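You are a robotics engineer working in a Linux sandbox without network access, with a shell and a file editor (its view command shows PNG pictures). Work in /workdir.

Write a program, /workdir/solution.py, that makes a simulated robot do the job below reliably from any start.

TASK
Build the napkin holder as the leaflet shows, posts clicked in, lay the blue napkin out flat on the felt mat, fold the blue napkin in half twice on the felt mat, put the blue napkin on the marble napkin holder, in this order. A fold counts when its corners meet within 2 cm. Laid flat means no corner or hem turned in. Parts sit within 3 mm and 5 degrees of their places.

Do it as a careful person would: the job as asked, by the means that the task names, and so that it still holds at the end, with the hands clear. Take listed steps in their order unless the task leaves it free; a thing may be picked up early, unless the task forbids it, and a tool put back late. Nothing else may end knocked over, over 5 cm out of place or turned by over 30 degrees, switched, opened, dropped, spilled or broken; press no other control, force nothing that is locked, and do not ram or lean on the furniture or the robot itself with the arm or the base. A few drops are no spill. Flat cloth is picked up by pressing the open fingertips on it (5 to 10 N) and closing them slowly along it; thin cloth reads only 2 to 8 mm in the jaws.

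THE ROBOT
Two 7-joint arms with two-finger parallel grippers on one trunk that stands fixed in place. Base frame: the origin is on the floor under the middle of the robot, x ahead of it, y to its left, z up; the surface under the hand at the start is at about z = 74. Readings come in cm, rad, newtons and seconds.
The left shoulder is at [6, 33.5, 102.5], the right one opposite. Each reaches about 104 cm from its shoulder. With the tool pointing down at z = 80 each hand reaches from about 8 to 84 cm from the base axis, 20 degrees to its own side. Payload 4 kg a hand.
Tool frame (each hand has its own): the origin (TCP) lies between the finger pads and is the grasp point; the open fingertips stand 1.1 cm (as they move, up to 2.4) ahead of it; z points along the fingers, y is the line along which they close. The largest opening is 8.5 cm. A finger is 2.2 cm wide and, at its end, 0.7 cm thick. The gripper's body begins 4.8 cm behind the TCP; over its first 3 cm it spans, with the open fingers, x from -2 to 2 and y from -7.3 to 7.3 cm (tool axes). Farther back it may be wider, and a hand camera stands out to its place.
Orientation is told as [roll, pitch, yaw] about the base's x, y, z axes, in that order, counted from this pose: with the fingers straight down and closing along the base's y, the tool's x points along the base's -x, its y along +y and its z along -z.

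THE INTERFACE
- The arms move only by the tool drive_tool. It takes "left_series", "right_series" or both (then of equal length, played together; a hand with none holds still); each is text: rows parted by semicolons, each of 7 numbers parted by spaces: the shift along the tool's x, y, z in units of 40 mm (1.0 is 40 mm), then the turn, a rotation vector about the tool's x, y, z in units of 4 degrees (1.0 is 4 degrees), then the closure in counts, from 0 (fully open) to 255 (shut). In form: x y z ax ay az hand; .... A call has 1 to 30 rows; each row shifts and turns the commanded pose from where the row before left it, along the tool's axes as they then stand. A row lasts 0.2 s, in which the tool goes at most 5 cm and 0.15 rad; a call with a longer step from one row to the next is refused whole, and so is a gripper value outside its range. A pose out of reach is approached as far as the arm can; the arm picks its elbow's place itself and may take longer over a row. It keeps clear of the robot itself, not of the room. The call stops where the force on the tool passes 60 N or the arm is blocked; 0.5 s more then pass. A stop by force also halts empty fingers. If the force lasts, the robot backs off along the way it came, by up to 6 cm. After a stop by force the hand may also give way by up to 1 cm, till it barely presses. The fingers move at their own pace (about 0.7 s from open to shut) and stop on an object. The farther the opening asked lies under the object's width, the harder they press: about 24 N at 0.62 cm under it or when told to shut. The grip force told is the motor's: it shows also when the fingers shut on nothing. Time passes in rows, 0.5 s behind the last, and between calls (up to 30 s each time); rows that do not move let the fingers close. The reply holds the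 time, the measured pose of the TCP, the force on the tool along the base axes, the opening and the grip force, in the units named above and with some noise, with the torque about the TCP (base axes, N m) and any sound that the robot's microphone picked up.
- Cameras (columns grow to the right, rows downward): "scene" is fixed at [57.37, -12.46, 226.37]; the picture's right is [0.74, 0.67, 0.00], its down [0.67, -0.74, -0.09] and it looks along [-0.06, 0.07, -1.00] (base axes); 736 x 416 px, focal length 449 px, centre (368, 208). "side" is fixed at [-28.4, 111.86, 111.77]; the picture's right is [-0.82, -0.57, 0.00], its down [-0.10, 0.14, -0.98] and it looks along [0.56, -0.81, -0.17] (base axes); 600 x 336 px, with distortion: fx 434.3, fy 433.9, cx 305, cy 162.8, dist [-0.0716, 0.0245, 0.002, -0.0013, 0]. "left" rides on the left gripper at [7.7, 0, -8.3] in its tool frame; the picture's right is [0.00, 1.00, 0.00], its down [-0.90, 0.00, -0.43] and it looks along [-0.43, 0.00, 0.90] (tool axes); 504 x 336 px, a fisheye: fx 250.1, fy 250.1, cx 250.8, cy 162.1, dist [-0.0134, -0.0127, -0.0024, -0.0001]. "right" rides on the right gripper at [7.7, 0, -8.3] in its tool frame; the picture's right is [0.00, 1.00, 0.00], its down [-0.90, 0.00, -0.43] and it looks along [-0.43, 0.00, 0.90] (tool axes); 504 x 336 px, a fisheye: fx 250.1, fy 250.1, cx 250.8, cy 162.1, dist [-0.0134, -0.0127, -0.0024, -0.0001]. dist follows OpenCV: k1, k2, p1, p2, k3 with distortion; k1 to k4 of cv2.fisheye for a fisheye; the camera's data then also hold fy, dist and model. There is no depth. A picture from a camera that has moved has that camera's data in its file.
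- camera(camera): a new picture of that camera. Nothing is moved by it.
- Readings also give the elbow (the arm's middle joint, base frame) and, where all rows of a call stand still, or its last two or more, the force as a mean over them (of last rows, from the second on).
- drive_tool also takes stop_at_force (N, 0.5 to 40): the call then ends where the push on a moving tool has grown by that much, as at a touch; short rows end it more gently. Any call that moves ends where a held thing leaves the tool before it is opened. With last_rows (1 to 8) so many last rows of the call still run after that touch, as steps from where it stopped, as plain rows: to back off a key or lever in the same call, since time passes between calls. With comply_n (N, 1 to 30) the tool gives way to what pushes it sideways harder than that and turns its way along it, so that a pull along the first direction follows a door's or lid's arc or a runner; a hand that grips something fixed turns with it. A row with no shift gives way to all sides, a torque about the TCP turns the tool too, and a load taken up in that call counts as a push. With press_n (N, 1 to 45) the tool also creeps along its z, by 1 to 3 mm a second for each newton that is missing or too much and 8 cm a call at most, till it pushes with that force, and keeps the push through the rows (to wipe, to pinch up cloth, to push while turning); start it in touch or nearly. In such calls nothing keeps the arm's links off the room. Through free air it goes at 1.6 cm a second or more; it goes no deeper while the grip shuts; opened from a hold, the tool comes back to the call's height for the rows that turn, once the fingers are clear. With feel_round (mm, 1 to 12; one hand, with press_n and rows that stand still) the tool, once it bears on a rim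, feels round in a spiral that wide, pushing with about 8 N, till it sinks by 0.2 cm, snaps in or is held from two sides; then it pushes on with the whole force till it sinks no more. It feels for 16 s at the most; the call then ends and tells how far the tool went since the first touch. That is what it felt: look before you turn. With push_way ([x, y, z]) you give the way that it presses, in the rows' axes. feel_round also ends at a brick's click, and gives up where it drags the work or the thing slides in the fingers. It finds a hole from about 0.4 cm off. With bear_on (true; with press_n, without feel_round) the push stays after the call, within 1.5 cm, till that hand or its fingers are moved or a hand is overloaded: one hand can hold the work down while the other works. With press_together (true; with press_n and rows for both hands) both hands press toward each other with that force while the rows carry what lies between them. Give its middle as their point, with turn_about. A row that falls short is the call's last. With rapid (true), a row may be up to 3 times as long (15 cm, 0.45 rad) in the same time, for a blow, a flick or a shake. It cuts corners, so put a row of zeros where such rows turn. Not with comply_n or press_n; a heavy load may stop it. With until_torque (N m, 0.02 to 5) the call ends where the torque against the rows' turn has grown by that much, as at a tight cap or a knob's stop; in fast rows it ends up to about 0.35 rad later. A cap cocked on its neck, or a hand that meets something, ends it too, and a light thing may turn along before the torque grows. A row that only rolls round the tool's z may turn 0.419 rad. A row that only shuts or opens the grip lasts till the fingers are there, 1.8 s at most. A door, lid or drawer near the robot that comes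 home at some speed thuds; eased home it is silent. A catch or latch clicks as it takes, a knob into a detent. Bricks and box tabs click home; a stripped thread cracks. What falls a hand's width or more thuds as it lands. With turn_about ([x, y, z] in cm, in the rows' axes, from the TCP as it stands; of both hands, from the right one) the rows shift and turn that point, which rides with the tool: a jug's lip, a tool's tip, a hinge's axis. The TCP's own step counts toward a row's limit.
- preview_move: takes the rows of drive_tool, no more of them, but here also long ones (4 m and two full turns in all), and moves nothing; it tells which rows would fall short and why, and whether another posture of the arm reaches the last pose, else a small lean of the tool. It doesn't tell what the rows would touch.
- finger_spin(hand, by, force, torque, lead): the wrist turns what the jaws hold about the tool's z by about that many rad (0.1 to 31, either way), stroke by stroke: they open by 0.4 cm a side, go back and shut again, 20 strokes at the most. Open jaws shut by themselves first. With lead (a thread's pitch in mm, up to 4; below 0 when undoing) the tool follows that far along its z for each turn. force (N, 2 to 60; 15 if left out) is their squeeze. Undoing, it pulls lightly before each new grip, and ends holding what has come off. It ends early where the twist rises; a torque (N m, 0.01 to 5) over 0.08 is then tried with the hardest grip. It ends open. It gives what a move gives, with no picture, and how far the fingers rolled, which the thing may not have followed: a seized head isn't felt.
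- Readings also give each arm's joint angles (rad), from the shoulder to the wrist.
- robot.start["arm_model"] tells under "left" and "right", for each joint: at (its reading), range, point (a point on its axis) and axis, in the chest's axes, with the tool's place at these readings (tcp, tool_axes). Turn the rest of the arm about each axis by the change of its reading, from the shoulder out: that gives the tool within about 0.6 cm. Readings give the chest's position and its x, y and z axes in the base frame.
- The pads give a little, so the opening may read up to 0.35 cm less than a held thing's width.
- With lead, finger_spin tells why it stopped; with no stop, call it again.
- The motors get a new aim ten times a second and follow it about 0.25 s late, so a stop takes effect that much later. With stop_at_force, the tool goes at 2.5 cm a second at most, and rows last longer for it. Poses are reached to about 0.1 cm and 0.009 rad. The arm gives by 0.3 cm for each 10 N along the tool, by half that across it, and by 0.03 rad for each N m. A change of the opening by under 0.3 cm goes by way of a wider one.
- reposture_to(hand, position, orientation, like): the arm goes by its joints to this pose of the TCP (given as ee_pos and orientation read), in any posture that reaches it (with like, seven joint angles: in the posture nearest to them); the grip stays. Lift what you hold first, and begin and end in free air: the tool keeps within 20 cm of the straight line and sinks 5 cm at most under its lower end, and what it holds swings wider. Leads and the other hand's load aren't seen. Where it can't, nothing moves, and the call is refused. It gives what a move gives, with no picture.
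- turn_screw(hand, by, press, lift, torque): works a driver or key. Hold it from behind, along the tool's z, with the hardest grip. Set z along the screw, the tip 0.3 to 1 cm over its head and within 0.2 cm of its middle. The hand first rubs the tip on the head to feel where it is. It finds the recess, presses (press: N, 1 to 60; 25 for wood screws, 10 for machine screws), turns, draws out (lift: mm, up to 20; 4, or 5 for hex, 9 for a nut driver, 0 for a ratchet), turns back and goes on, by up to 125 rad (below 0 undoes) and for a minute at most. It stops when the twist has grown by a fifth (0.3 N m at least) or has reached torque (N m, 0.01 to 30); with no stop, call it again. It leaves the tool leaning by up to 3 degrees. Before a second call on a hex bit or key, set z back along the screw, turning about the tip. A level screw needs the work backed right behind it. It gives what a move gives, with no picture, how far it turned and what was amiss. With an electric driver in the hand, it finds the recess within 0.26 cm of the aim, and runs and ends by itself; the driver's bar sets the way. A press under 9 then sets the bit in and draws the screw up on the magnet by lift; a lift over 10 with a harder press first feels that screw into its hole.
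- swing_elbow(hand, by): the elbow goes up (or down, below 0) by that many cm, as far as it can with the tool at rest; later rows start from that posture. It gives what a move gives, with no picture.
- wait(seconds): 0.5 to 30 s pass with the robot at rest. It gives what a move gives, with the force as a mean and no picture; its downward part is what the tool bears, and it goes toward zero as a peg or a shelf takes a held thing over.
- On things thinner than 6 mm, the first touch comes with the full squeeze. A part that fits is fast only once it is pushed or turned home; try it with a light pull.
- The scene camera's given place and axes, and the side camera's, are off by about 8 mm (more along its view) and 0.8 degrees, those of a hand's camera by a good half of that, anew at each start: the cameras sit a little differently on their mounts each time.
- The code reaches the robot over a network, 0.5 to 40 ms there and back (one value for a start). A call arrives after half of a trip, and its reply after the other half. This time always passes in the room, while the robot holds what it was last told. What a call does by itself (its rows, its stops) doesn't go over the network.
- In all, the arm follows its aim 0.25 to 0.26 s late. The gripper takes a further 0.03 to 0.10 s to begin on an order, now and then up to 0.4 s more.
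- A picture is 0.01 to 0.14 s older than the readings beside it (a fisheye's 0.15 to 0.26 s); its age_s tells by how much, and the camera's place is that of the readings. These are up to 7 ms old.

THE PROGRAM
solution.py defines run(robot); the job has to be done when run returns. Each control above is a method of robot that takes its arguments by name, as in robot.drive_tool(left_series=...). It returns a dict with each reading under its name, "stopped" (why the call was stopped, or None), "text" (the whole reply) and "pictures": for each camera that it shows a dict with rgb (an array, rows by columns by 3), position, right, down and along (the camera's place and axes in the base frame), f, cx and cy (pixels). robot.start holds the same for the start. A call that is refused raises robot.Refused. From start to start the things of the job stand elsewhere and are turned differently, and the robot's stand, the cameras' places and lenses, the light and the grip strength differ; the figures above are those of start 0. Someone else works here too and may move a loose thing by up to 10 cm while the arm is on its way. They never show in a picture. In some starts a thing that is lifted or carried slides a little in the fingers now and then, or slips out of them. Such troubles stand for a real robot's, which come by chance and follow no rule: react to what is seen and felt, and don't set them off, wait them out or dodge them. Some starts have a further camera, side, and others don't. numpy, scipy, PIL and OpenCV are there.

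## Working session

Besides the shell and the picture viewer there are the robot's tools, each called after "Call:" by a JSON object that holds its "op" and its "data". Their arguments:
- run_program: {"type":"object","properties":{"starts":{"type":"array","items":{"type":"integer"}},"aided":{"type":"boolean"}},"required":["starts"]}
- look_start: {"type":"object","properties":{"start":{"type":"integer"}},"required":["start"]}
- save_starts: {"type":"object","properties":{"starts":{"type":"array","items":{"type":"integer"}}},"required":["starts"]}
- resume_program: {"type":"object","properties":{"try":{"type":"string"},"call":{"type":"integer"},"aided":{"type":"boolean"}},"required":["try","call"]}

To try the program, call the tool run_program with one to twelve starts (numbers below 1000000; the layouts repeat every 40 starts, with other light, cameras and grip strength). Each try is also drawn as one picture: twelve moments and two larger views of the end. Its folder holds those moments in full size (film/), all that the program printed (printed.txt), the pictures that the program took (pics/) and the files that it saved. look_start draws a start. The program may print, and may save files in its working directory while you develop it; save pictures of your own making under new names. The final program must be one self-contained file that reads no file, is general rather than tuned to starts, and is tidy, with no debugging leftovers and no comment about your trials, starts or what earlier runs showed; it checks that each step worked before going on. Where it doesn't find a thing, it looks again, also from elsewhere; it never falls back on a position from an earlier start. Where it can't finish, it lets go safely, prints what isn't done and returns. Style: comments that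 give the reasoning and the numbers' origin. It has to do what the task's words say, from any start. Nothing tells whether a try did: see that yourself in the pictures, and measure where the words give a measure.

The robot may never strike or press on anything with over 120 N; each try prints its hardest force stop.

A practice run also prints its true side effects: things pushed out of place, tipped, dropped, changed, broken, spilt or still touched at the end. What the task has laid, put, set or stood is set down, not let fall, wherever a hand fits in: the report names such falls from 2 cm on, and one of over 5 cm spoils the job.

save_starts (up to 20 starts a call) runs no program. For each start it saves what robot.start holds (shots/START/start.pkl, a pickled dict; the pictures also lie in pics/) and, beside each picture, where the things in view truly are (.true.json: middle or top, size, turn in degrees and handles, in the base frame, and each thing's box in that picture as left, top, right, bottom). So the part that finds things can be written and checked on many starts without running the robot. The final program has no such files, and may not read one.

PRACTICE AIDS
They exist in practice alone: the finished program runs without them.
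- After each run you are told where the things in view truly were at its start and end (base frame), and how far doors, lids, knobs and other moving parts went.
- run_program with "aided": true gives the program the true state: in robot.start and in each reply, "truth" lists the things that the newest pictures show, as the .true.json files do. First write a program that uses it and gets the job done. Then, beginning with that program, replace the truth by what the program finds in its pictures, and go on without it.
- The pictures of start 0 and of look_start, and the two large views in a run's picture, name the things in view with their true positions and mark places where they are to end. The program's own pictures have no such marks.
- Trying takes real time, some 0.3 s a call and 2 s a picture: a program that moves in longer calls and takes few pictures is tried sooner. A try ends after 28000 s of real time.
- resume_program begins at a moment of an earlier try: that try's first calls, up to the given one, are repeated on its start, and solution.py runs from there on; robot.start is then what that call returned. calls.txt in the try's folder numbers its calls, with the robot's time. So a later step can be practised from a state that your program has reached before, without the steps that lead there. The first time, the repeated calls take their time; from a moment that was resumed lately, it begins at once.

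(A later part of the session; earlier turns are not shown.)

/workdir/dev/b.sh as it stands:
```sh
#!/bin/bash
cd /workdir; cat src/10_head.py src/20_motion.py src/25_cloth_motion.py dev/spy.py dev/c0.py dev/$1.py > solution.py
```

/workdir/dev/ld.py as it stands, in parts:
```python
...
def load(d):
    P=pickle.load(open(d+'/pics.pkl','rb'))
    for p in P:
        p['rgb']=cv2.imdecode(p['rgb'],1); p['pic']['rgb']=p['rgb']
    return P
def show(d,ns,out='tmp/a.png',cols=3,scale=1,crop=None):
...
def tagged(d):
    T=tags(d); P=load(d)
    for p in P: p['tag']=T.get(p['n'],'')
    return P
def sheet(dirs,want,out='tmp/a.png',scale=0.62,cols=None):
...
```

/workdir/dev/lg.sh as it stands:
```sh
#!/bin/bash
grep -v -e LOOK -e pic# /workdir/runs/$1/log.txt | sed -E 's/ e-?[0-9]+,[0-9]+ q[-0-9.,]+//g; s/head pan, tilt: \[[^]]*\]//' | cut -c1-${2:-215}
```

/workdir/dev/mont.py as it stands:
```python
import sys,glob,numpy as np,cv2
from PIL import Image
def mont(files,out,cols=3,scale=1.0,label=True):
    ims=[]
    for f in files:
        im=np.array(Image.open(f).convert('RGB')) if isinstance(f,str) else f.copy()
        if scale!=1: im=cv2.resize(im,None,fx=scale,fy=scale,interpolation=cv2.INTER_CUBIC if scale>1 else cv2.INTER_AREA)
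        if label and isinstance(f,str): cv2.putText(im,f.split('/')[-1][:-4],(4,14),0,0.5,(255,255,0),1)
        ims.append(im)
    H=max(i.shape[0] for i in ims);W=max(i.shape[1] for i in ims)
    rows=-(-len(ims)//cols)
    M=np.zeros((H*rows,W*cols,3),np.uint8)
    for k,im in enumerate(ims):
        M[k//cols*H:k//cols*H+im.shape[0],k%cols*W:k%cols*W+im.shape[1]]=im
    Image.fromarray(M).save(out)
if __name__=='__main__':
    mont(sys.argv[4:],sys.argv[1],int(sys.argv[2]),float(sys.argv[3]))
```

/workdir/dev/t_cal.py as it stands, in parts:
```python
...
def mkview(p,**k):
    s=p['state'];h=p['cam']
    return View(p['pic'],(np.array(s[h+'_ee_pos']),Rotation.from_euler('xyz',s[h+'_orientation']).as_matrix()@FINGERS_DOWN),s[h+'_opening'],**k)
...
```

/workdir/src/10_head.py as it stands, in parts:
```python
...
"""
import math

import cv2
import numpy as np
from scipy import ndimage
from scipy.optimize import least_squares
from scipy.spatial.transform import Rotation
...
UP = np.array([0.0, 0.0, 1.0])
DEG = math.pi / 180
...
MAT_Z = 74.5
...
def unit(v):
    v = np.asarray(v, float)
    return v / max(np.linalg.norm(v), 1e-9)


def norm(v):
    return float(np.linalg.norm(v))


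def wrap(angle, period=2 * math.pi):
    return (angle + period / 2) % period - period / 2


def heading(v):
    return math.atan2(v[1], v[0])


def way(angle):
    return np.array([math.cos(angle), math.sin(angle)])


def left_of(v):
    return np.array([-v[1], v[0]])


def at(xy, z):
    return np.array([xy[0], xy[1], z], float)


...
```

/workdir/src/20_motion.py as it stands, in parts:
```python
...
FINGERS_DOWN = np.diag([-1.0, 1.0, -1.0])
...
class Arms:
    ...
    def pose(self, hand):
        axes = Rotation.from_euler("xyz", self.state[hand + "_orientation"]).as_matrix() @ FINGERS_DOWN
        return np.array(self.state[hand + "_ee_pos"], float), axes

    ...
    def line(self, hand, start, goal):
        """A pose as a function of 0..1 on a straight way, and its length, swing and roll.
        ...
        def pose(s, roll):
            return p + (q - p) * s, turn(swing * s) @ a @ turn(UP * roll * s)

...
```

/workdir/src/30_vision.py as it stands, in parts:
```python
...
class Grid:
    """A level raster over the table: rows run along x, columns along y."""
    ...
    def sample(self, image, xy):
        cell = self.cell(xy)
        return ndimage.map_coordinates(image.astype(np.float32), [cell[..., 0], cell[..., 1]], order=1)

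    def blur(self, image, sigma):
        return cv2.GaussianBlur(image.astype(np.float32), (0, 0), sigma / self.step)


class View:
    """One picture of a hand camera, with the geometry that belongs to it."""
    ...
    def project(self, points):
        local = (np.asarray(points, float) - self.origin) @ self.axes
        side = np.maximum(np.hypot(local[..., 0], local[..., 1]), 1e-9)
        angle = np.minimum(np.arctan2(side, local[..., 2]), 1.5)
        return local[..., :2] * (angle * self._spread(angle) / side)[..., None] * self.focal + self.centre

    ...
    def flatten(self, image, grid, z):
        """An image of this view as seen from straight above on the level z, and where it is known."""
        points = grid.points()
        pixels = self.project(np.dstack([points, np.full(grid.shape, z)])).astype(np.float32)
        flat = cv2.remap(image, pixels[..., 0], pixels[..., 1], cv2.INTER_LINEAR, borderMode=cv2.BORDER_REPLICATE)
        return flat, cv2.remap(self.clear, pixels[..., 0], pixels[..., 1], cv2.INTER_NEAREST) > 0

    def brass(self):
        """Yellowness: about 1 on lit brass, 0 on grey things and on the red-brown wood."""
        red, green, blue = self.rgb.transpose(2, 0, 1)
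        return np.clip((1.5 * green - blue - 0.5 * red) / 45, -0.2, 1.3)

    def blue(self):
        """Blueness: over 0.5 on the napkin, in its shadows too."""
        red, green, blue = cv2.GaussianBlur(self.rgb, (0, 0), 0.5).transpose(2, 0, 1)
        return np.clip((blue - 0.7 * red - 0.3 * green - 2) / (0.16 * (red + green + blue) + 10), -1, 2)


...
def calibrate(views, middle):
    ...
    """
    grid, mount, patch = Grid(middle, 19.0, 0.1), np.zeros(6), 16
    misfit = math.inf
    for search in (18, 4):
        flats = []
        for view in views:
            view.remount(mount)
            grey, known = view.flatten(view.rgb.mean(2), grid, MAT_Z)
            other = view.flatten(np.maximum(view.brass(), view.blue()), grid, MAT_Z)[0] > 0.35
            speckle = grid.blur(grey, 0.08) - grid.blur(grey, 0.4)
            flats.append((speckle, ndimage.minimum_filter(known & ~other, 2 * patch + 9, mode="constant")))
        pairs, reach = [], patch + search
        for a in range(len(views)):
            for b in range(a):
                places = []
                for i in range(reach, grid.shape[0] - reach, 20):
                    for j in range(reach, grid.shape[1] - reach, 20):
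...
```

View /workdir/tmp/a.png

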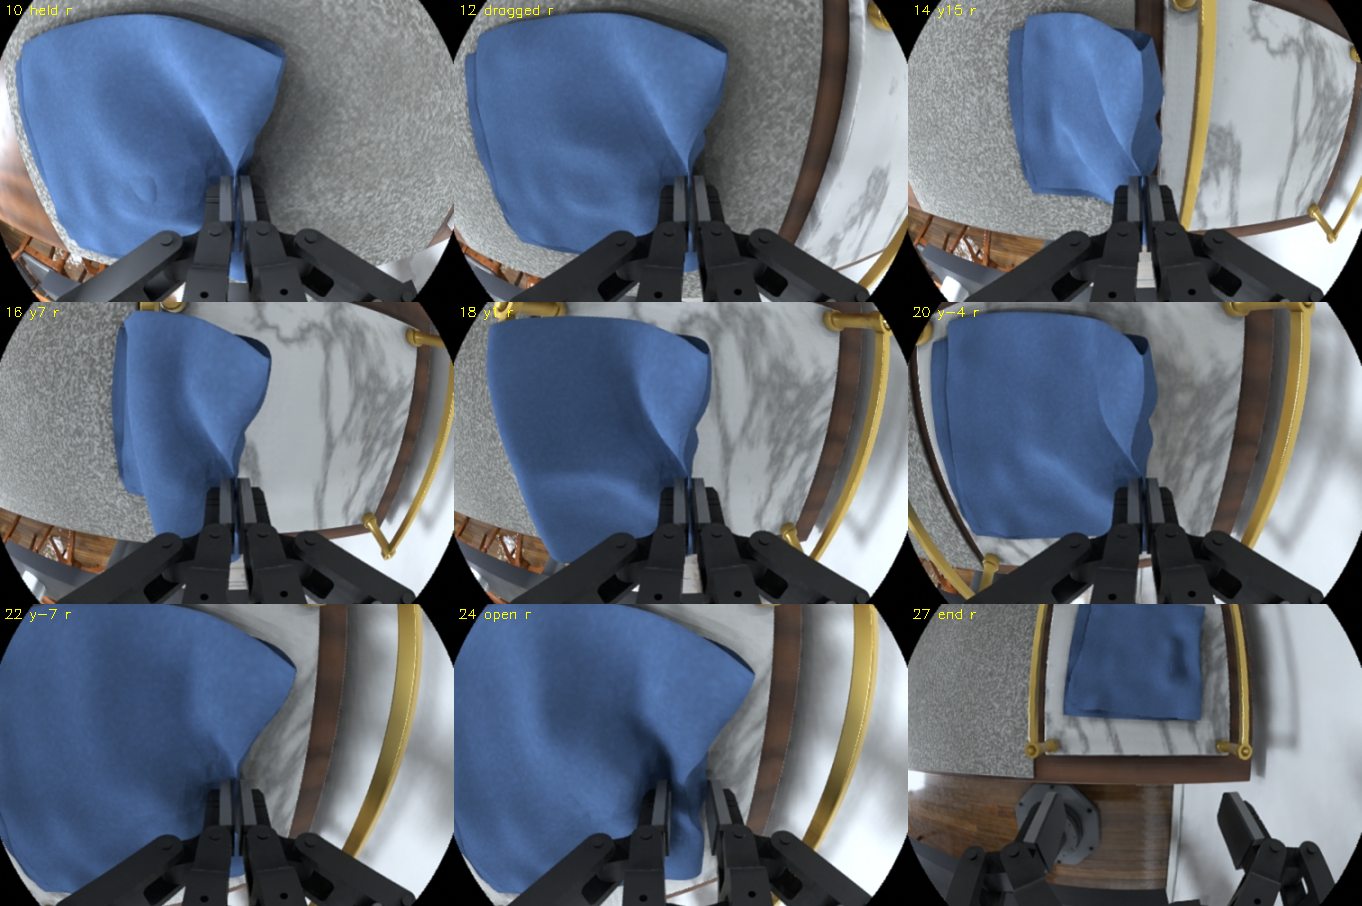

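```bash
cd /workdir; ls -d runs/007*; cat dev/t_cal.py | head -50; python -c "
import sys; sys.path.insert(0,'dev')
from ld import *
import glob
d=sorted(glob.glob('runs/007*'))[0]
sheet([d],['over:right','over:left','holder','posts','post_hover','post_near','post_lifted','sock_near','rails','rail_hover','rail_lifted','rail_near'],scale=0.9,cols=3)"
```

```text
runs/007_start0
runs/007_start1
runs/007_start11
runs/007_start13
runs/007_start17
runs/007_start19
runs/007_start20
runs/007_start23
runs/007_start3
runs/007_start5
runs/007_start6
runs/007_start7
import sys; sys.path.insert(0,'/workdir')
from dev.ld import *
for f in ('10_head','20_motion','30_vision'): exec(open(f'/workdir/src/{f}.py').read())
def mkview(p,**k):
    s=p['state'];h=p['cam']
    return View(p['pic'],(np.array(s[h+'_ee_pos']),Rotation.from_euler('xyz',s[h+'_orientation']).as_matrix()@FINGERS_DOWN),s[h+'_opening'],**k)
def truth(P,name):
    for p in P:
        T=[t for t in p['truth'] if t['name']==name]
        if T: return T
if __name__=='__main__':
    import time
    C={}
    for d in sorted(glob.glob('runs/007_*')):
        P=tagged(d); m=truth(P,'felt mat')[0]['top']
        V=[mkview(p) for p in P if p['tag']==TAG]; bal=felt_balance(V,m)
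        V=[mkview(p,balance=bal) for p in P if p['tag']==TAG]
        t=time.time(); mount,mis=calibrate(V,m); C[d]=(mount,bal)
        print(d,mount[:3].round(2),np.degrees(mount[3:]).round(2),round(mis,3),bal.round(2),round(time.time()-t,1),V[0].centre,V[0].rgb.mean().round())
    pickle.dump(C,open('tmp/cal.pkl','wb'))
    ims=[]
    for tag in ('cal','post_near','sock_near','rail_lifted'):
        v=mkview([p for p in P if p['tag']==tag][0],mount=mount,balance=bal)
        im=v.rgb.clip(0,255).astype(np.uint8); im[v.clear==0]=im[v.clear==0]//2+(90,0,0); ims+=[im,np.dstack([(v.brass()*170+40).clip(0,255).astype(np.uint8)]*3)]
    mont(ims,'tmp/a.png',4,0.75)
```

View /workdir/tmp/a.png

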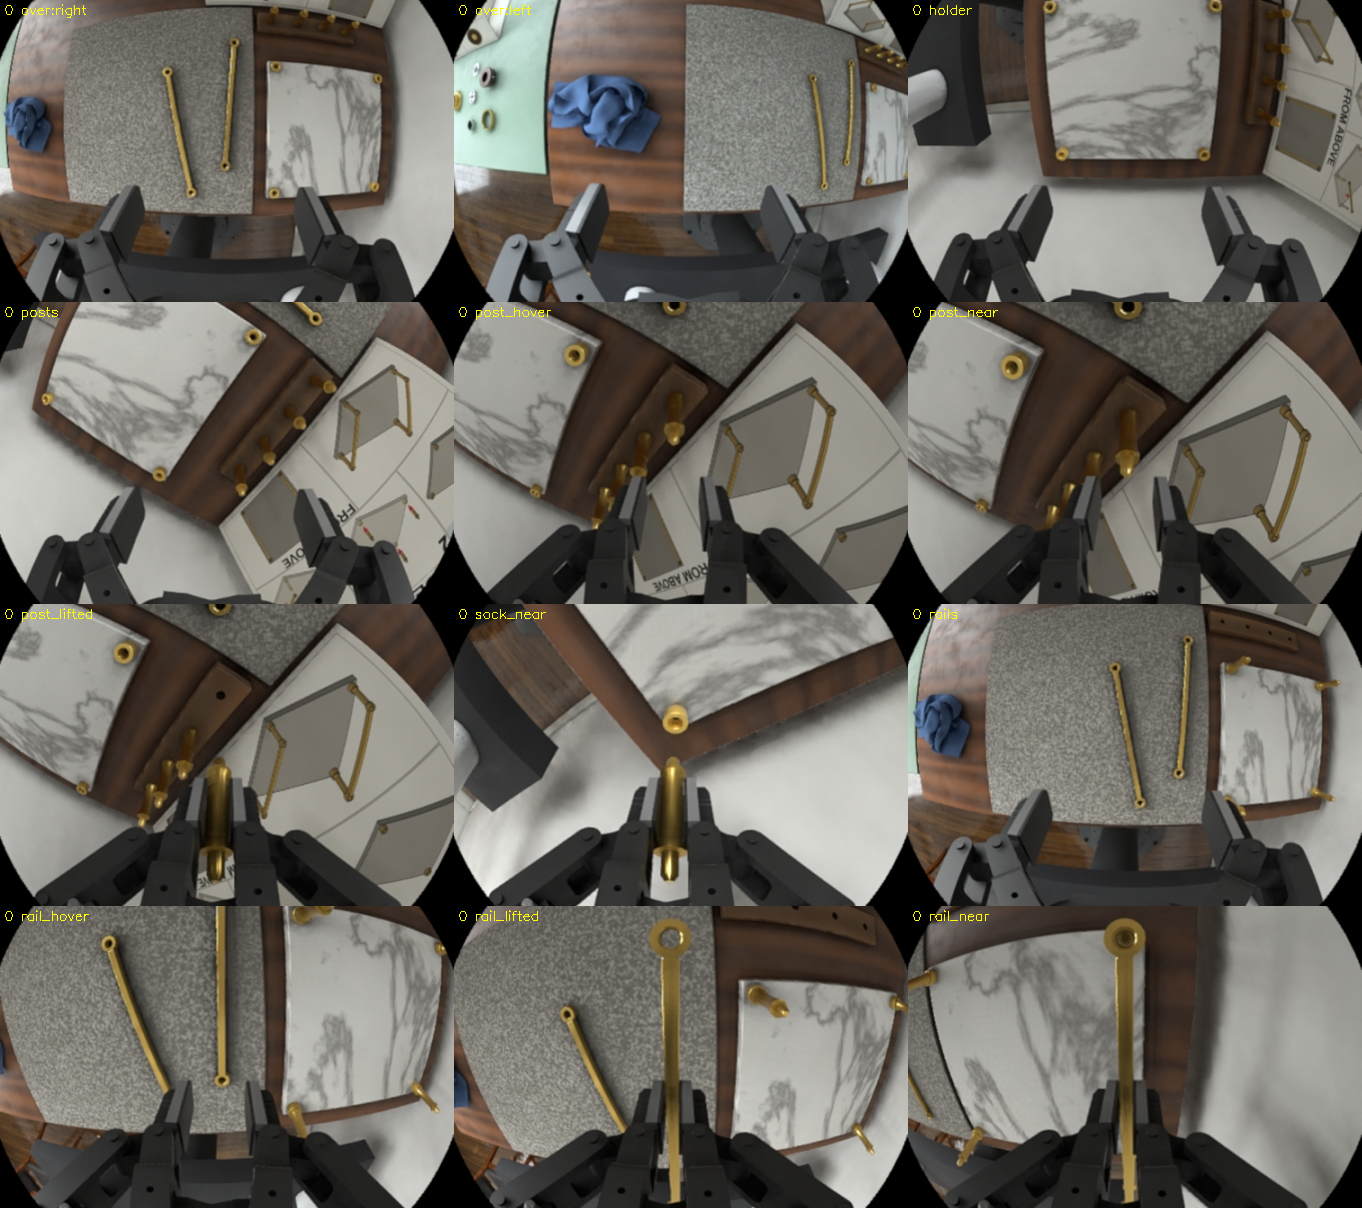

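```bash
cd /workdir; grep -h INHAND runs/007_start{0,1,3,5,6,7,11,13,17,19,20,23}/log.txt | awk '{ $1="";$2=""; print}' | grep -E "gripped|near" | awk 'NR%2==0' | cut -c1-70 | sort | uniq -c | sort -k1,1nr | awk '{print}' | grep -vE "tilt [01] " | head -20
cat > dev/t3.py <<'EOF'
import sys; sys.path.insert(0,'/workdir')
TAG='cal'
from dev.t_cal import *
C=pickle.load(open('tmp/cal.pkl','rb'))
ims=[]
for d in ('runs/007_start0','runs/007_start3'):
    P=tagged(d); mount,bal=C[d]
    for tag,k in (('post_near',0),('post_around',0),('post_lifted',0),('post_done',0),('post_done',2)):
        p=[q for q in P if q['tag']==tag][k]; v=mkview(p,mount=mount,balance=bal)
        T=min([t for t in p['truth'] if t['name']=='brass post'],key=lambda t:norm(np.array(t['centre'][:2])-v.pose[0][:2]))
        c=np.array(T['centre']); side=at(left_of(unit((c-v.origin)[:2])),0)
        zs=np.arange(5,-5,-0.02); ss=np.arange(-1.6,1.6,0.02)
        pts=c+zs[:,None,None]*UP+ss[None,:,None]*side
        px=v.project(pts).astype(np.float32)
        im=cv2.remap(v.rgb,px[...,0],px[...,1],cv2.INTER_CUBIC).clip(0,255).astype(np.uint8)
        for z in range(-4,5): cv2.line(im,(0,int((5-z)/0.02)),(12,int((5-z)/0.02)),(255,255,255),1)
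        ims.append(im)
mont(ims,'tmp/a.png',10,1) if False else cv2.imwrite('tmp/a.png',np.hstack(ims)[...,::-1])
EOF
python dev/t3.py
```

```text
      1   near [-1.02, -5.24, -10.1] tilt 90 yaw -13.00 o 0.02
      1   near [0.11, -0.17, -2.36] tilt 2 yaw 85.00 o 1.32
      1   near [5.35, 2.63, -12.94] tilt 90 yaw 133.00 o 0.01
```

View /workdir/tmp/a.png

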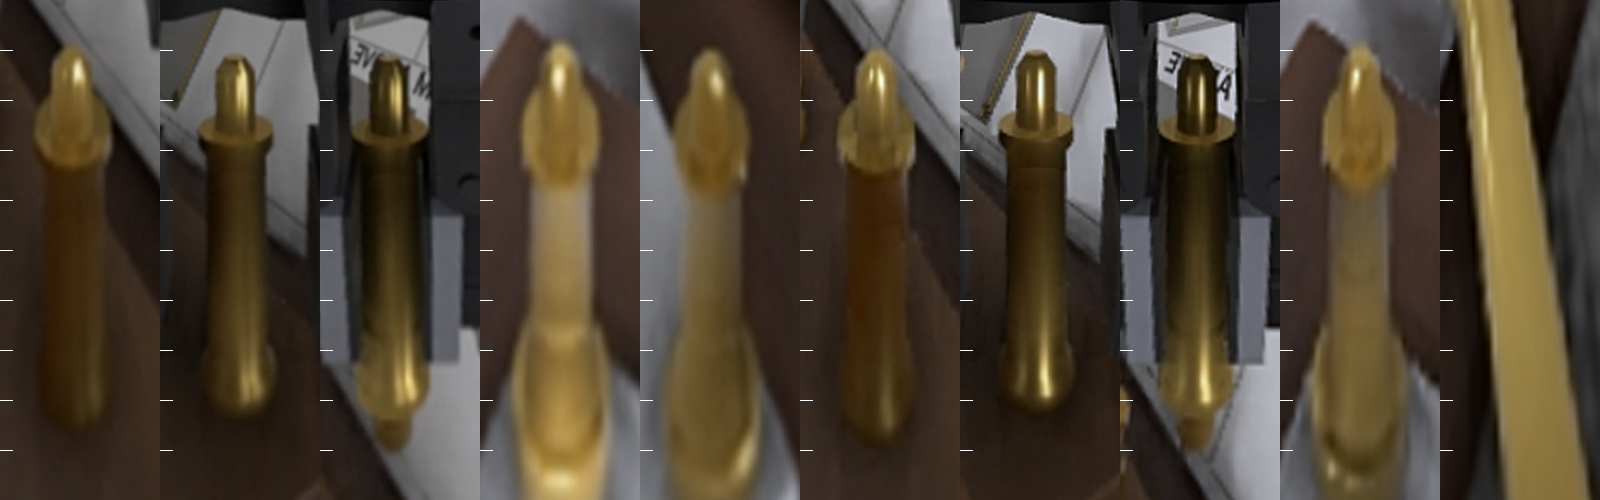

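```bash
cd /workdir; for d in runs/007_*; do n=$(grep -n "left the tool" $d/log.txt | head -3 | cut -d: -f1); for k in $n; do echo "== $d"; sed -n "$((k-6)),$((k+8))p" $d/log.txt | grep -v -e LOOK -e pic# | sed -E 's/ e-?[0-9]+,[0-9]+ q[-0-9.,]+//g' | cut -c1-200; done; done; python - <<'EOF'
import sys; sys.path.insert(0,'dev')
from ld import *
for d in sorted(glob.glob('runs/007_*')):
    P=tagged(d); S=[p for p in P if p['cam']=='scene']
    out=[]
    for name in ('napkin holder','post block','napkin holder leaflet','blue napkin','brass rail'):
        seq=[]
        for p in S[:6]:
            T=sorted([tuple(np.round(t['centre'][:2],0)) for t in p['truth'] if t['name']==name])
            if T and (not seq or seq[-1]!=T): seq.append(T)
        if len(seq)>1: out.append((name,np.array(seq[0]).tolist(),np.array(seq[1]).tolist()))
    print(d,out)
EOF
for d in runs/007_*; do echo $d $(grep INHAND $d/log.txt | grep -E "near" | sed -E 's/## INHAND near//; s/yaw [-0-9.]+//; s/o [0-9.]+//; s/tilt/t/' | tr -d '\n'); done
```

```text
== runs/007_start13
## INHAND lifted [0.01, -0.04, -0.43] tilt 0 yaw 94.00 o 1.34
35 38.1 (43) drive  | R [41.71, -61.64, 89.05] [0.2, -14.9, -120.2] F[0.9, 0.4, -0.1] o1.29/1 head pan, tilt: [-0.161, 0.932]
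## INHAND hover [0.19, 0.24, -6.05] tilt 3 yaw 17.00 o 1.29
37 39.4 (46) drive  | R [41.72, -61.76, 84.8] [0.1, -15.0, -120.0] F[0.4, 0.2, -0.3] o0.02/33 head pan, tilt: [-0.161, 0.932] / heard: thud / stopped in row 2 (right hand): the held thing left the too
## INHAND near [-1.02, -5.24, -10.1] tilt 90 yaw -13.00 o 0.02
39 42.2 (49) drive {'stop_at_force': 6} | R [41.69, -61.81, 79.4] [-0.4, -15.2, -119.9] F[0.3, 0.3, -0.3] o0.02/33 head pan, tilt: [-0.161, 0.932]
## INHAND inserted [-0.99, -5.19, -4.7] tilt 90 yaw -13.00 o 0.02
41 43.5 (52) drive  | R [41.69, -61.81, 79.41] [-0.3, -15.2, -119.9] F[-0.5, 0.1, 0.2] o3.00/0 head pan, tilt: [-0.161, 0.932]
== runs/007_start20
## INHAND lifted [-0.13, 0.24, -0.5] tilt 0 yaw 99.00 o 1.35
35 39.4 (42) drive  | R [46.66, -61.74, 89.2] [0.0, -15.1, -120.2] F[-0.1, -0.7, -0.3] o0.01/33 
## INHAND hover [5.34, 2.74, -12.9] tilt 90 yaw 133.00 o 0.01
37 40.1 (44) drive  | R [46.65, -61.63, 89.24] [0.0, -15.1, -120.1] F[0.6, 0.0, -2.0] o0.01/33 stopped in row 1 (right hand): the held thing left the tool
## INHAND near [5.35, 2.63, -12.94] tilt 90 yaw 133.00 o 0.01
39 45.1 (48) drive {'stop_at_force': 6} | R [46.85, -61.72, 79.39] [0.0, -15.1, -120.1] F[-0.8, -0.5, 0.3] o0.01/33 stopped in row 17 (right hand): FORCE
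## INHAND inserted [5.15, 2.72, -3.09] tilt 90 yaw 133.00 o 0.01
41 46.4 (50) drive  | R [46.89, -61.81, 79.38] [0.0, -15.1, -120.1] F[0.1, 0.2, 0.8] o3.01/0 
runs/007_start0 []
runs/007_start1 []
runs/007_start11 []
runs/007_start13 [('post block', [[73.0, -46.0]], [[72.0, -46.0]])]
runs/007_start17 []
runs/007_start19 [('post block', [[74.0, -41.0]], [[74.0, -42.0]])]
runs/007_start20 []
runs/007_start23 []
runs/007_start3 []
runs/007_start5 [('post block', [[75.0, -38.0]], [[74.0, -38.0]])]
runs/007_start6 []
runs/007_start7 []
runs/007_start0 [-0.07, -0.02, -0.49] t 0 [0.04, 0.06, -0.62] t 0 [0.08, -0.09, -0.39] t 0 [0.0, -0.08, -0.59] t 0 [-3.34, -0.03, -2.24] t 0 [-3.11, 0.03, -2.12] t 0
runs/007_start1 [0.08, 0.11, -0.37] t 0 [-0.02, -0.17, -0.61] t 0 [0.02, -0.09, -0.34] t 0 [0.03, 0.03, -0.43] t 0 [-3.22, -0.03, -2.01] t 0 [-3.2, -0.05, -2.21] t 0
runs/007_start11 [-0.03, -0.03, -0.43] t 0 [-0.12, -0.14, -0.66] t 0 [-0.1, 0.17, -0.44] t 0 [-0.01, 0.05, -5.35] t 1 [-3.45, -0.03, -2.09] t 0 [-3.06, -0.03, -2.01] t 0
runs/007_start13 [-1.02, -5.24, -10.1] t 90 [0.07, 0.03, -0.39] t 0 [0.11, -0.17, -2.36] t 2 [-0.02, -0.02, -0.06] t 1 [-3.09, 0.02, -2.1] t 0 [-3.2, 0.04, -1.95] t 0
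runs/007_start17 [-0.12, -0.21, -0.41] t 0 [0.08, 0.03, -0.42] t 1 [-0.08, 0.11, -0.51] t 0 [0.13, -0.15, -0.37] t 0 [-3.05, -0.04, -2.08] t 0 [-3.19, -0.08, -2.08] t 0
runs/007_start19 [0.1, 0.07, -0.31] t 0 [0.04, 0.05, -0.41] t 0 [0.06, -0.06, -0.41] t 1 [-0.06, 0.13, -0.42] t 1 [-3.2, -0.01, -2.13] t 0 [-3.32, -0.01, -2.07] t 0
runs/007_start20 [5.35, 2.63, -12.94] t 90 [0.0, 0.09, -0.49] t 0 [0.03, -0.13, -0.76] t 0 [0.01, 0.06, -0.56] t 0 [-3.32, 0.0, -2.35] t 0 [-3.26, 0.05, -2.14] t 0
runs/007_start23 [0.06, 0.11, -0.06] t 0 [-0.08, -0.06, -0.34] t 0 [-0.09, 0.18, -0.6] t 0 [0.11, -0.15, -0.38] t 0 [-3.05, 0.01, -2.06] t 0 [-3.14, -0.02, -1.97] t 0
runs/007_start3 [0.04, 0.01, -0.42] t 1 [0.04, 0.07, -0.53] t 0 [0.1, -0.15, -0.45] t 0 [-0.02, 0.04, -0.42] t 0 [-3.3, -0.01, -2.16] t 0 [-3.16, -0.04, -2.29] t 1
runs/007_start5 [0.12, 0.19, -0.43] t 0 [-0.01, 0.04, -0.38] t 0 [0.0, -0.05, -0.76] t 0 [0.03, 0.04, -0.19] t 0 [-3.16, 0.0, -2.29] t 0 [-3.14, 0.05, -2.09] t 0
runs/007_start6 [0.15, 0.28, -0.42] t 0 [-0.01, -0.02, -0.61] t 0 [-0.02, 0.04, -0.56] t 0 [-0.01, 0.0, -0.38] t 0 [-3.0, 0.02, -2.15] t 0 [-3.11, -0.05, -2.37] t 0
runs/007_start7 [0.04, 0.05, -0.61] t 0 [0.04, 0.05, -0.59] t 0 [0.01, -0.08, -0.59] t 0 [0.02, 0.01, -0.31] t 0 [-3.17, 0.08, -2.15] t 0 [-3.21, 0.03, -2.21] t 0
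```

```bash
cd /workdir; python - <<'EOF'
s=open('src/30_vision.py').read()
a=s.index('    def brass(self):'); b=s.index('    def blue(self):')
s=s[:a]+'''    @cached_property
    def brass(self):
        """Yellowness: 1 on brass, lit or not, 0 on grey things and on the red-brown wood."""
        red, green, blue = self.rgb.transpose(2, 0, 1)
        return np.clip((1.5 * green - blue - 0.5 * red) / (0.1 * (red + green + blue) + 8) - 0.15, 0, 1)

    @cached_property
'''+s[b:]
s=s.replace('np.maximum(view.brass(), view.blue())','np.maximum(view.brass, view.blue)')
open('src/30_vision.py','w').write(s)
s=open('src/10_head.py').read()
s=s.replace('import math\n','import math\nfrom functools import cached_property\n').replace('import least_squares','import least_squares, minimize')
s=s.rstrip('\n')+'''


class Frame:
    """A place and a heading on the table."""

    def __init__(self, middle, yaw=0.0):
        self.middle, self.yaw = np.array(middle[:2], float), yaw
        self.ahead, self.left = way(yaw), left_of(way(yaw))

    def place(self, ahead, left):
        return self.middle + self.ahead * ahead + self.left * left

    def local(self, xy):
        return (np.asarray(xy)[..., :2] - self.middle) @ np.array([self.ahead, self.left]).T

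'''
open('src/10_head.py','w').write(s)
EOF
cat > src/35_parts.py <<'EOF'

# ---------------------------------------------------------------------------------------------
# Finding the mat and the brass parts. Their sizes are measured from close pictures.
# ---------------------------------------------------------------------------------------------

MAT_HALF = np.array([20.8, 21.3])
MARBLE_Z, MARBLE_HALF = 75.5, 13.0
SOCKET_Z, SOCKET_OFF = 76.8, 11.7  # a socket's rim, and its offset from the marble's middle
POST_HALF = 3.75
POST_IN_BLOCK_Z, POST_SEATED_Z, RAIL_SEATED_Z = 78.35, 79.5, 82.3  # heights of the parts' middles
# (place along the axis, radius): the pin that clicks in, the shaft, the collar, the rail's pin
POST_PROFILE = (((-3.75, 0.3), (-2.7, 0.38)), ((-2.7, 0.7), (-2.0, 0.62), (-1.0, 0.55)), ((-1.0, 0.55), (2.1, 0.55)),
                ((2.1, 0.72), (2.33, 0.72)), ((2.33, 0.36), (3.5, 0.36), (3.75, 0.22)))
CIRCLE = np.array([way(angle) for angle in np.arange(16) * math.pi / 8])


def turned_part(middle, axis, profile):
    """A lathe part as convex bodies, each given by points on its rims."""
    across = unit(np.cross(axis, UP if abs(axis[2]) < 0.7 else (1.0, 0.0, 0.0)))
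    circle = CIRCLE @ np.array([across, np.cross(axis, across)])
    return [np.concatenate([middle + axis * s + circle * radius for s, radius in body]) for body in profile]


def socket_shape(xy):
    return turned_part(at(xy, 0), UP, [((MARBLE_Z, 0.9), (SOCKET_Z, 0.9))])


def post_shape(middle, axis=UP):
    return turned_part(middle, axis, POST_PROFILE)


def head_shape(middle):
    """The upper end of a standing post. The shaft is left out: it mirrors what lies round it."""
    return turned_part(middle, UP, POST_PROFILE[3:])


def rail_shape(middle, along):
    normal = unit(UP - along * along[2])
    ends = [middle + along * SOCKET_OFF * side for side in (-1, 1)]
    eyes = [turned_part(end, normal, [((-0.5, 0.85), (0.5, 0.85))])[0] for end in ends]
    corners = np.array([np.cross(normal, along) * a + normal * b for a in (-0.4, 0.4) for b in (-0.4, 0.4)])
    stops = [middle + along * s for s in np.linspace(-11, 11, 9)]  # in pieces, as the fisheye bends it
    return eyes + [np.concatenate([a + corners, b + corners]) for a, b in zip(stops, stops[1:])]


def agreement(view, bodies, usable=None):
    """How well the outline of these bodies matches an outline of brass in the view: 1 at best."""
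    outlines = [view.project(body) for body in bodies]
    pixels, size = np.concatenate(outlines), np.array(view.clear.shape[::-1])
    low, high = np.clip(pixels.min(0) - 8, 0, size).astype(int), np.clip(pixels.max(0) + 9, 0, size).astype(int)
    if min(high - low) < 6:
        return 0.0
    mask = np.zeros((high - low)[::-1] * 3, np.uint8)
    for outline in outlines:
        cv2.fillConvexPoly(mask, cv2.convexHull(np.round((outline - low) * 48 + 16).astype(np.int32)), 255, shift=4)
    mask = cv2.resize(mask, None, fx=1 / 3, fy=1 / 3, interpolation=cv2.INTER_AREA) / np.float32(255)
    window = np.s_[low[1]:high[1], low[0]:high[0]]
    edges = cv2.GaussianBlur(mask, (0, 0), 0.8) - cv2.GaussianBlur(mask, (0, 0), 2.8)
    seen = edges * (view.clear if usable is None else usable)[window]
    return float((seen * view.brass[window]).sum() / max((seen * mask).sum(), 0.4 * (edges * mask).sum(), 1.0))


def best_fit(score, guess, steps):
    """The values near a guess that give the highest score, and that score."""
    guess, steps = np.array(guess, float), np.array(steps, float)
    start = np.vstack([np.zeros(len(guess)), np.eye(len(guess))])
    fit = minimize(lambda v: -score(guess + v * steps), start[0], method="Nelder-Mead",
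                   options={"initial_simplex": start, "xatol": 0.03, "fatol": 1e-3, "maxfev": 70 * len(guess)})
    return guess + fit.x * steps, -float(fit.fun)


def brass_from_above(views, grid, z):
    """Brass on the level z. What several views see must show in all of them, which drops other levels."""
    flats = [view.flatten(view.brass, grid, z) for view in views]
    least = np.min([np.where(known, flat, 2) for flat, known in flats], axis=0)
    return np.where(least > 1, 0, least).astype(np.float32)


def spots(grid, image, sigma, count, least):
    """The middles of the strongest round spots."""
    score = (grid.blur(image, sigma) - grid.blur(image, 2.5 * sigma)) * 2
    cells = np.argwhere((score == ndimage.maximum_filter(score, int(3 * sigma / grid.step) | 1)) & (score > least))
    return [grid.place(cell) for cell in sorted(cells, key=lambda cell: -score[tuple(cell)])[:count]]


def bars(grid, image, length, width, count, least):
    """The middles and headings of the strongest straight strips of this size."""
    half = int((length / 2 + 2.5) / grid.step)
    cells = (np.indices((2 * half + 1,) * 2).transpose(1, 2, 0) - half) * grid.step
    angles, scores = np.arange(0, math.pi, 0.7 * width / length), []
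    for angle in angles:
        along, across = np.abs(cells @ way(angle)), np.abs(cells @ left_of(way(angle)))
        inside = (along < length / 2) & (across < width / 2)
        ends = (along > length / 2 + 0.3) & (along < length / 2 + 2.3) & (across < width / 2)
        flanks = (along < length / 2) & (across > width / 2 + 0.5) & (across < width / 2 + 1.3)
        kernel = inside / inside.sum() - 0.7 * flanks / flanks.sum() - 0.1 * ends / ends.sum()
        scores.append(cv2.filter2D(image, -1, kernel.astype(np.float32), borderType=cv2.BORDER_CONSTANT))
    score, angle_of, found = np.max(scores, axis=0), np.argmax(scores, axis=0), []
    while len(found) < count and score.max() > least:
        cell = np.unravel_index(np.argmax(score), score.shape)
        found.append(Frame(grid.place(cell), angles[angle_of[cell]]))
        local = np.abs(found[-1].local(grid.points()))
        score[(local[..., 0] < length) & (local[..., 1] < 1.5)] = 0
    return found


def find_mat(views):
    """The felt: a grey rectangle on brown wood, with a fine speckle. None if it doesn't show."""
    grid = Grid((55, 0), (55, 70), 0.4)
    total, weight = np.zeros(grid.shape, np.float32), np.zeros(grid.shape, np.float32)
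    for view in views:
        red, green, blue = cv2.GaussianBlur(view.rgb, (0, 0), 1.0).transpose(2, 0, 1)
        wood = np.clip(((red - blue) / (red + blue + 10) - 0.08) * 8, 0, 1) * (1 - view.brass)
        flat, known = view.flatten(wood, grid, MAT_Z)
        total, weight = total + flat * known, weight + known
    wood = total / np.maximum(weight, 1)
    inner, sides = np.linspace(-0.9, 0.9, 19), np.array([[0.0, 1.0], [0.0, -1.0], [1.0, 0.0]])
    edge = np.array([(side + left_of(side) * s) * MAT_HALF for side in sides for s in inner])
    normal = np.repeat(sides, len(inner), axis=0)
    area = np.array([(a, b) for a in inner[::3] for b in inner[::3]]) * MAT_HALF

    def score(x, y, yaw, band):
        axes = np.array([way(yaw), left_of(way(yaw))])
        inside, outside, middle = (grid.sample(wood, np.stack([x, y], -1)[..., None, :] + points @ axes).mean(-1)
                                   for points in (edge - normal * band, edge + normal * band, area))
        return outside - inside - middle

    places = Grid((55, 0), (22, 30), 1.0).points()
    value, yaw, place = max((s.max(), yaw, places.reshape(-1, 2)[s.argmax()].tolist())
                            for yaw in np.arange(-5, 6) * 4 * DEG
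                            for s in [score(places[..., 0], places[..., 1], yaw, 1.3)])
    (x, y, yaw), _ = best_fit(lambda v: score(*v, 0.45), (*place, yaw), (0.7, 0.7, 0.03))
    return Frame((x, y), yaw) if value > 0.4 else None


def find_socket(view, near, reach):
    grid = Grid(near, reach + 3, 0.1)
    for spot in spots(grid, brass_from_above([view], grid, SOCKET_Z - 0.6), 0.6, 3, 0.3):
        xy, score = best_fit(lambda v: agreement(view, socket_shape(v)), spot, (0.15, 0.15))
        if score > 0.5 and norm(xy - near) < reach:
            return xy
    return None


def find_holder(view):
    """The marble base from the square of its sockets, three of which must show."""
    grid = Grid(view.origin, 50, 0.2)
    places = np.array(spots(grid, brass_from_above([view], grid, SOCKET_Z - 0.6), 0.6, 60, 0.3))
    pale, known = view.flatten(view.rgb.min(2), grid, MARBLE_Z)
    corners = np.array([(1, 1), (1, -1), (-1, -1), (-1, 1)]) * SOCKET_OFF
    squares = []
    for a in places:
        for b in places:
            if abs(norm(b - a) - 2 * SOCKET_OFF) < 1.5:
                frame = Frame((a + b + left_of(b - a)) / 2, wrap(heading(b - a), math.pi / 2))
                gaps = np.linalg.norm(frame.local(places)[:, None] - corners, axis=2)
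                seen = gaps.min(0) < 1.6
                inner = [frame.place(*corner * share) for corner in corners for share in (0.2, 0.5, 0.8)]
                if seen.sum() >= 3 and np.median(grid.sample(pale, inner)) > 1.1 * np.median(pale[known]):
                    squares.append((np.minimum(gaps.min(0), 2.5).sum(), frame, places[gaps.argmin(0)][seen], corners[seen]))
    if not squares:
        return None
    _, frame, found, ideal = min(squares, key=lambda square: square[0])
    fit = least_squares(lambda v: (Frame(v, v[2]).local(found) - ideal).ravel(), (*frame.middle, frame.yaw),
                        loss="soft_l1", f_scale=0.2)
    return Frame(fit.x, fit.x[2])


def find_standing_posts(views, near, reach, z):
    """The posts that stand with their middles at the height z within reach of a place."""
    grid, posts = Grid(near, reach + 3, 0.1), []
    for spot in spots(grid, brass_from_above(views, grid, z + 2.5), 0.5, 8, 0.3):
        xy, score = best_fit(lambda v: min(agreement(view, head_shape(at(v, z))) for view in views), spot, (0.15, 0.15))
        if score > 0.45 and norm(xy - near) < reach and all(norm(xy - other) > 1.5 for other in posts):
            posts.append(xy)
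    return posts


def find_rails(view, near, reach, z):
    """The level rails whose middles are at the height z within reach of a place."""
    grid, rails = Grid(near, reach + 14, 0.25), []
    for bar in bars(grid, brass_from_above([view], grid, z), 25.0, 1.0, 3, 0.35):
        (x, y, yaw), score = best_fit(lambda v: agreement(view, rail_shape(at(v, z), at(way(v[2]), 0))),
                                      (*bar.middle, bar.yaw), (0.2, 0.2, 0.015))
        if score > 0.5 and norm((x, y) - near) < reach and all(norm((x, y) - rail.middle) > 1 for rail in rails):
            rails.append(Frame((x, y), yaw))
    return rails

EOF
cat > dev/t_parts.py <<'EOF'
import sys,time; sys.path.insert(0,'/workdir')
from dev.ld import *
for f in ('10_head','20_motion','30_vision','35_parts'): exec(open(f'/workdir/src/{f}.py').read())
def mkview(p,**k):
    s=p['state'];h=p['cam']
    return View(p['pic'],(np.array(s[h+'_ee_pos']),Rotation.from_euler('xyz',s[h+'_orientation']).as_matrix()@FINGERS_DOWN),s[h+'_opening'],**k)
def T(p,name): return [t for t in p['truth'] if t['name']==name]
def r(v,n=2): return None if v is None else np.round(v,n).tolist()
C=pickle.load(open('tmp/cal.pkl','rb'))
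def runs():
    for d in sorted(glob.glob('runs/007_*')):
        P=tagged(d); mount,bal=C[d]
        yield d[9:],P,(lambda tag,P=P,mount=mount,bal=bal:[(p,mkview(p,mount=mount,balance=bal)) for p in P if p['tag']==tag and p['cam']=='right'])
if __name__=='__main__':
  for d,P,G in runs():
    t0=time.time(); sc=[p for p in P if p['cam']=='scene'][0]
    m=find_mat([mkview(p) for p in P if p['tag']=='over' and p['cam']!='scene'])
    print(d,'mat',m and (r(m.middle-T(sc,'felt mat')[0]['top'][:2],1),r(m.yaw/DEG,1)),end=' '); H=np.array(T(sc,'marble napkin holder')[0]['top'][:2])
    for tag in ('over','holder','holder_posts'):
        h=find_holder(G(tag)[0][1]); print('H',h and (r(h.middle-H,1),r(h.yaw/DEG,0)),end=' ')
    V=G('posts'); ps=find_standing_posts([v for p,v in V],H+(20,0),18,POST_IN_BLOCK_Z); tp=np.array([t['centre'][:2] for t in T(V[0][0],'brass post')])
    print('posts',[r(min(np.linalg.norm(tp-q,axis=1))) for q in ps],end=' ')
    p,v=G('rails')[0]; rs=find_rails(v,m.middle,30,75.0); tp=np.array([t['centre'][:2] for t in T(p,'brass rail')])
    print('rails',[r(min(np.linalg.norm(tp-q.middle,axis=1))) for q in rs],'%.1fs'%(time.time()-t0))
EOF
python dev/t_parts.py
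```

```text
start0 mat ([0.5, 0.1], -0.7) H ([-0.3, -0.6], -0.0) H ([0.1, -0.2], -0.0) H ([-0.3, 0.1], -1.0) posts [0.05, 0.15, 0.04] rails [0.35, 0.02] 2.0s
start1 mat None H ([0.0, -0.2], 0.0) H None H ([-0.4, 0.1], -0.0) posts [0.04, 0.07, 0.09, 0.12] Traceback (most recent call last):
  File "/workdir/dev/t_parts.py", line 23, in <module>
    p,v=G('rails')[0]; rs=find_rails(v,m.middle,30,75.0); tp=np.array([t['centre'][:2] for t in T(p,'brass rail')])
                                       ^^^^^^^^
AttributeError: 'NoneType' object has no attribute 'middle'
```

```bash
cd /workdir; cat > dev/t3.py <<'EOF'
import sys; sys.path.insert(0,'/workdir')
from dev.t_parts import *
ims=[]
for d,P,G in runs():
    p,v=G('over')[0]
    ims.append(p['rgb']); 
    red, green, blue = cv2.GaussianBlur(v.rgb, (0, 0), 1.0).transpose(2, 0, 1)
    wood = np.clip(((red - blue) / (red + blue + 10) - 0.08) * 8, 0, 1) * (1 - v.brass)
    ims.append((np.dstack([wood,v.brass,v.blue.clip(0,1)])*255).astype(np.uint8))
mont(ims,'tmp/a.png',6,0.52)
EOF
python dev/t3.py
```

```text
(no output)
```

View /workdir/tmp/a.png

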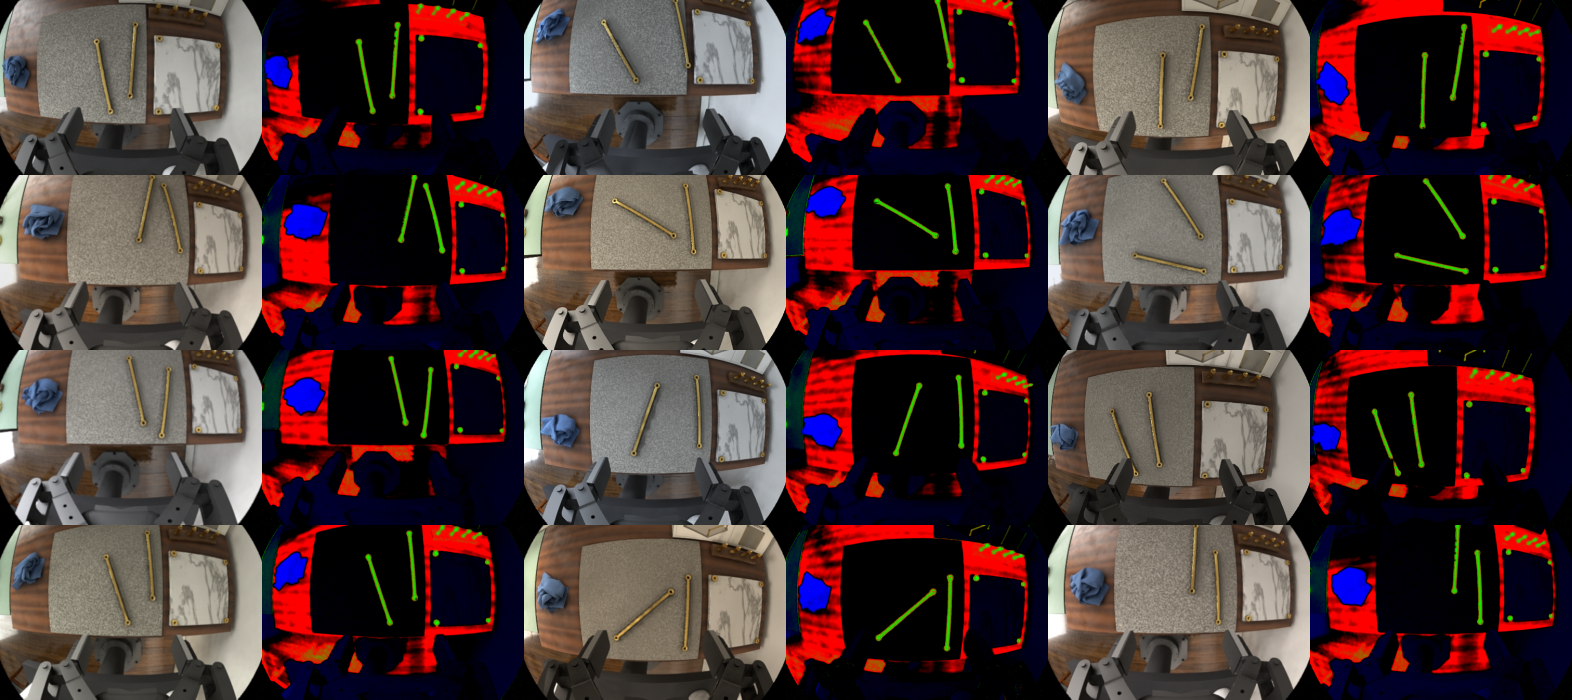

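```bash
cd /workdir; python - <<'EOF'
s=open('src/35_parts.py').read()
a=s.index('def find_mat(views):'); b=s.index('def find_socket(')
s=s[:a]+'''def find_mat(view):
    """The felt: a speckled grey rectangle on smooth brown wood. None if it doesn't show."""
    grid = Grid(view.origin, 60, 0.25)
    colour, known = view.flatten(view.rgb, grid, MAT_Z)
    red, green, blue = grid.blur(colour, 0.2).transpose(2, 0, 1)
    grey = np.clip(1.6 - 8 * np.abs(red - blue) / (red + blue + 10), 0, 1)
    # The window's glare makes the wood grey too, but not speckled. Medians keep edges from counting.
    fine = np.abs(colour.mean(2) - grid.blur(colour.mean(2), 0.6)) / (green + 10)
    speckle = cv2.medianBlur(np.clip(fine * 2000, 0, 255).astype(np.uint8), 9).astype(np.float32)
    below = np.linalg.norm(grid.points() - view.origin[:2], axis=2) < 15
    felt = grey * np.clip(speckle / (np.percentile(speckle[below & known], 60) + 1) * 3 - 0.7, 0, 1)
    felt = np.where(known, felt - 0.5, 0)
    inner, sides = np.linspace(-0.9, 0.9, 19), CIRCLE[::4]
    edge = np.array([(side + left_of(side) * s) * MAT_HALF for side in sides for s in inner])
    normal = np.repeat(sides, len(inner), axis=0)
    area = np.array([(a, b) for a in inner[::3] for b in inner[::3]]) * MAT_HALF

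    def score(places, yaw, band):
        axes = np.array([way(yaw), left_of(way(yaw))])
        inside, outside, middle = (grid.sample(felt, places[..., None, :] + points @ axes).mean(-1)
                                   for points in (edge - normal * band, edge + normal * band, area))
        return inside - outside + middle

    places, yaws = Grid(view.origin, 25, 1.0).points().reshape(-1, 2), np.arange(-5, 6) * 4 * DEG
    scores = np.array([score(places, yaw, 1.3) for yaw in yaws])
    k, cell = np.unravel_index(scores.argmax(), scores.shape)
    (x, y, yaw), _ = best_fit(lambda v: score(v[:2], v[2], 0.3) + score(v[:2], v[2], 0.7),
                              (*places[cell], yaws[k]), (0.7, 0.7, 0.03))
    return Frame((x, y), yaw) if scores.max() > 0.7 else None


'''+s[b:]
open('src/35_parts.py','w').write(s)
s=open('dev/t_parts.py').read()
s=s.replace("m=find_mat([mkview(p) for p in P if p['tag']=='over' and p['cam']!='scene'])","m=find_mat(G('over')[0][1])")
open('dev/t_parts.py','w').write(s)
EOF
python dev/t_parts.py
```

```text
start0 mat ([0.1, -0.4], -1.2) H ([-0.3, -0.6], -0.0) H ([0.1, -0.2], -0.0) H ([-0.3, 0.1], -1.0) posts [0.05, 0.15, 0.04] rails [0.34, 0.12] 1.9s
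start1 mat ([-0.4, -0.1], -0.1) H ([0.0, -0.2], 0.0) H None H ([-0.4, 0.1], -0.0) posts [0.04, 0.07, 0.09, 0.12] rails [0.18, 0.25] 1.8s
start11 mat ([0.1, -0.7], 3.1) H ([1.6, -1.3], 3.0) H ([-0.2, 0.3], 3.0) H ([-0.3, 0.1], 3.0) posts [0.4, 0.42, 0.57] rails [0.38, 0.55] 1.8s
start13 mat ([-0.3, -0.8], 2.6) H ([1.8, -1.2], 2.0) H None H ([-0.3, 0.3], 2.0) posts [0.46] rails [0.63, 0.25] 1.8s
start17 mat ([-0.6, -0.1], -1.8) H ([-1.4, -0.4], -2.0) H ([0.1, -0.1], -2.0) H ([-0.3, 0.2], -2.0) posts [9.03, 0.37, 0.52, 0.22, 0.3, 6.25] rails [0.3, 0.18] 1.8s
start19 mat ([-0.8, 0.1], 1.4) H ([1.1, -1.1], 2.0) H ([0.0, 0.2], 2.0) H ([-0.1, 0.3], 2.0) posts [0.29, 0.28, 0.53] rails [0.1, 0.52] 1.8s
start20 mat ([-0.4, 0.3], -3.0) H ([-1.7, -0.4], -3.0) H ([0.3, 0.1], -3.0) H ([-0.0, 0.2], -3.0) posts [9.47, 0.39, 0.46, 0.62, 0.31, 6.33] rails [0.61, 0.88] 2.1s
start23 mat ([0.2, -0.0], 0.6) H ([0.4, -0.2], 1.0) H None H ([-0.6, 0.4], 0.0) posts [0.36, 0.15, 0.16, 0.25] rails [0.22, 0.18] 2.0s
start3 mat ([0.1, -0.2], -0.0) H ([-0.2, -0.1], -0.0) H ([-0.1, -0.0], -0.0) H ([-0.2, 0.0], -1.0) posts [0.14, 0.17, 0.12] rails [0.21, 0.17] 1.5s
start5 mat ([-0.5, -0.1], -4.6) H ([-0.4, -0.2], -1.0) H ([0.1, -0.4], -2.0) H ([0.2, 0.0], -1.0) posts [0.29, 0.38, 0.2] rails [0.17, 0.35] 1.5s
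start6 mat ([0.2, 1.2], -4.7) H ([4.4, 5.0], -33.0) H ([0.1, -0.6], -4.0) H ([-0.1, -0.3], -4.0) posts [] rails [1.22, 0.7] 1.6s
start7 mat ([-0.3, -0.3], -1.1) H ([-0.6, -0.1], -1.0) H None H ([-0.3, 0.2], -1.0) posts [0.14, 0.29, 0.14] rails [0.16, 0.09] 1.6s
```

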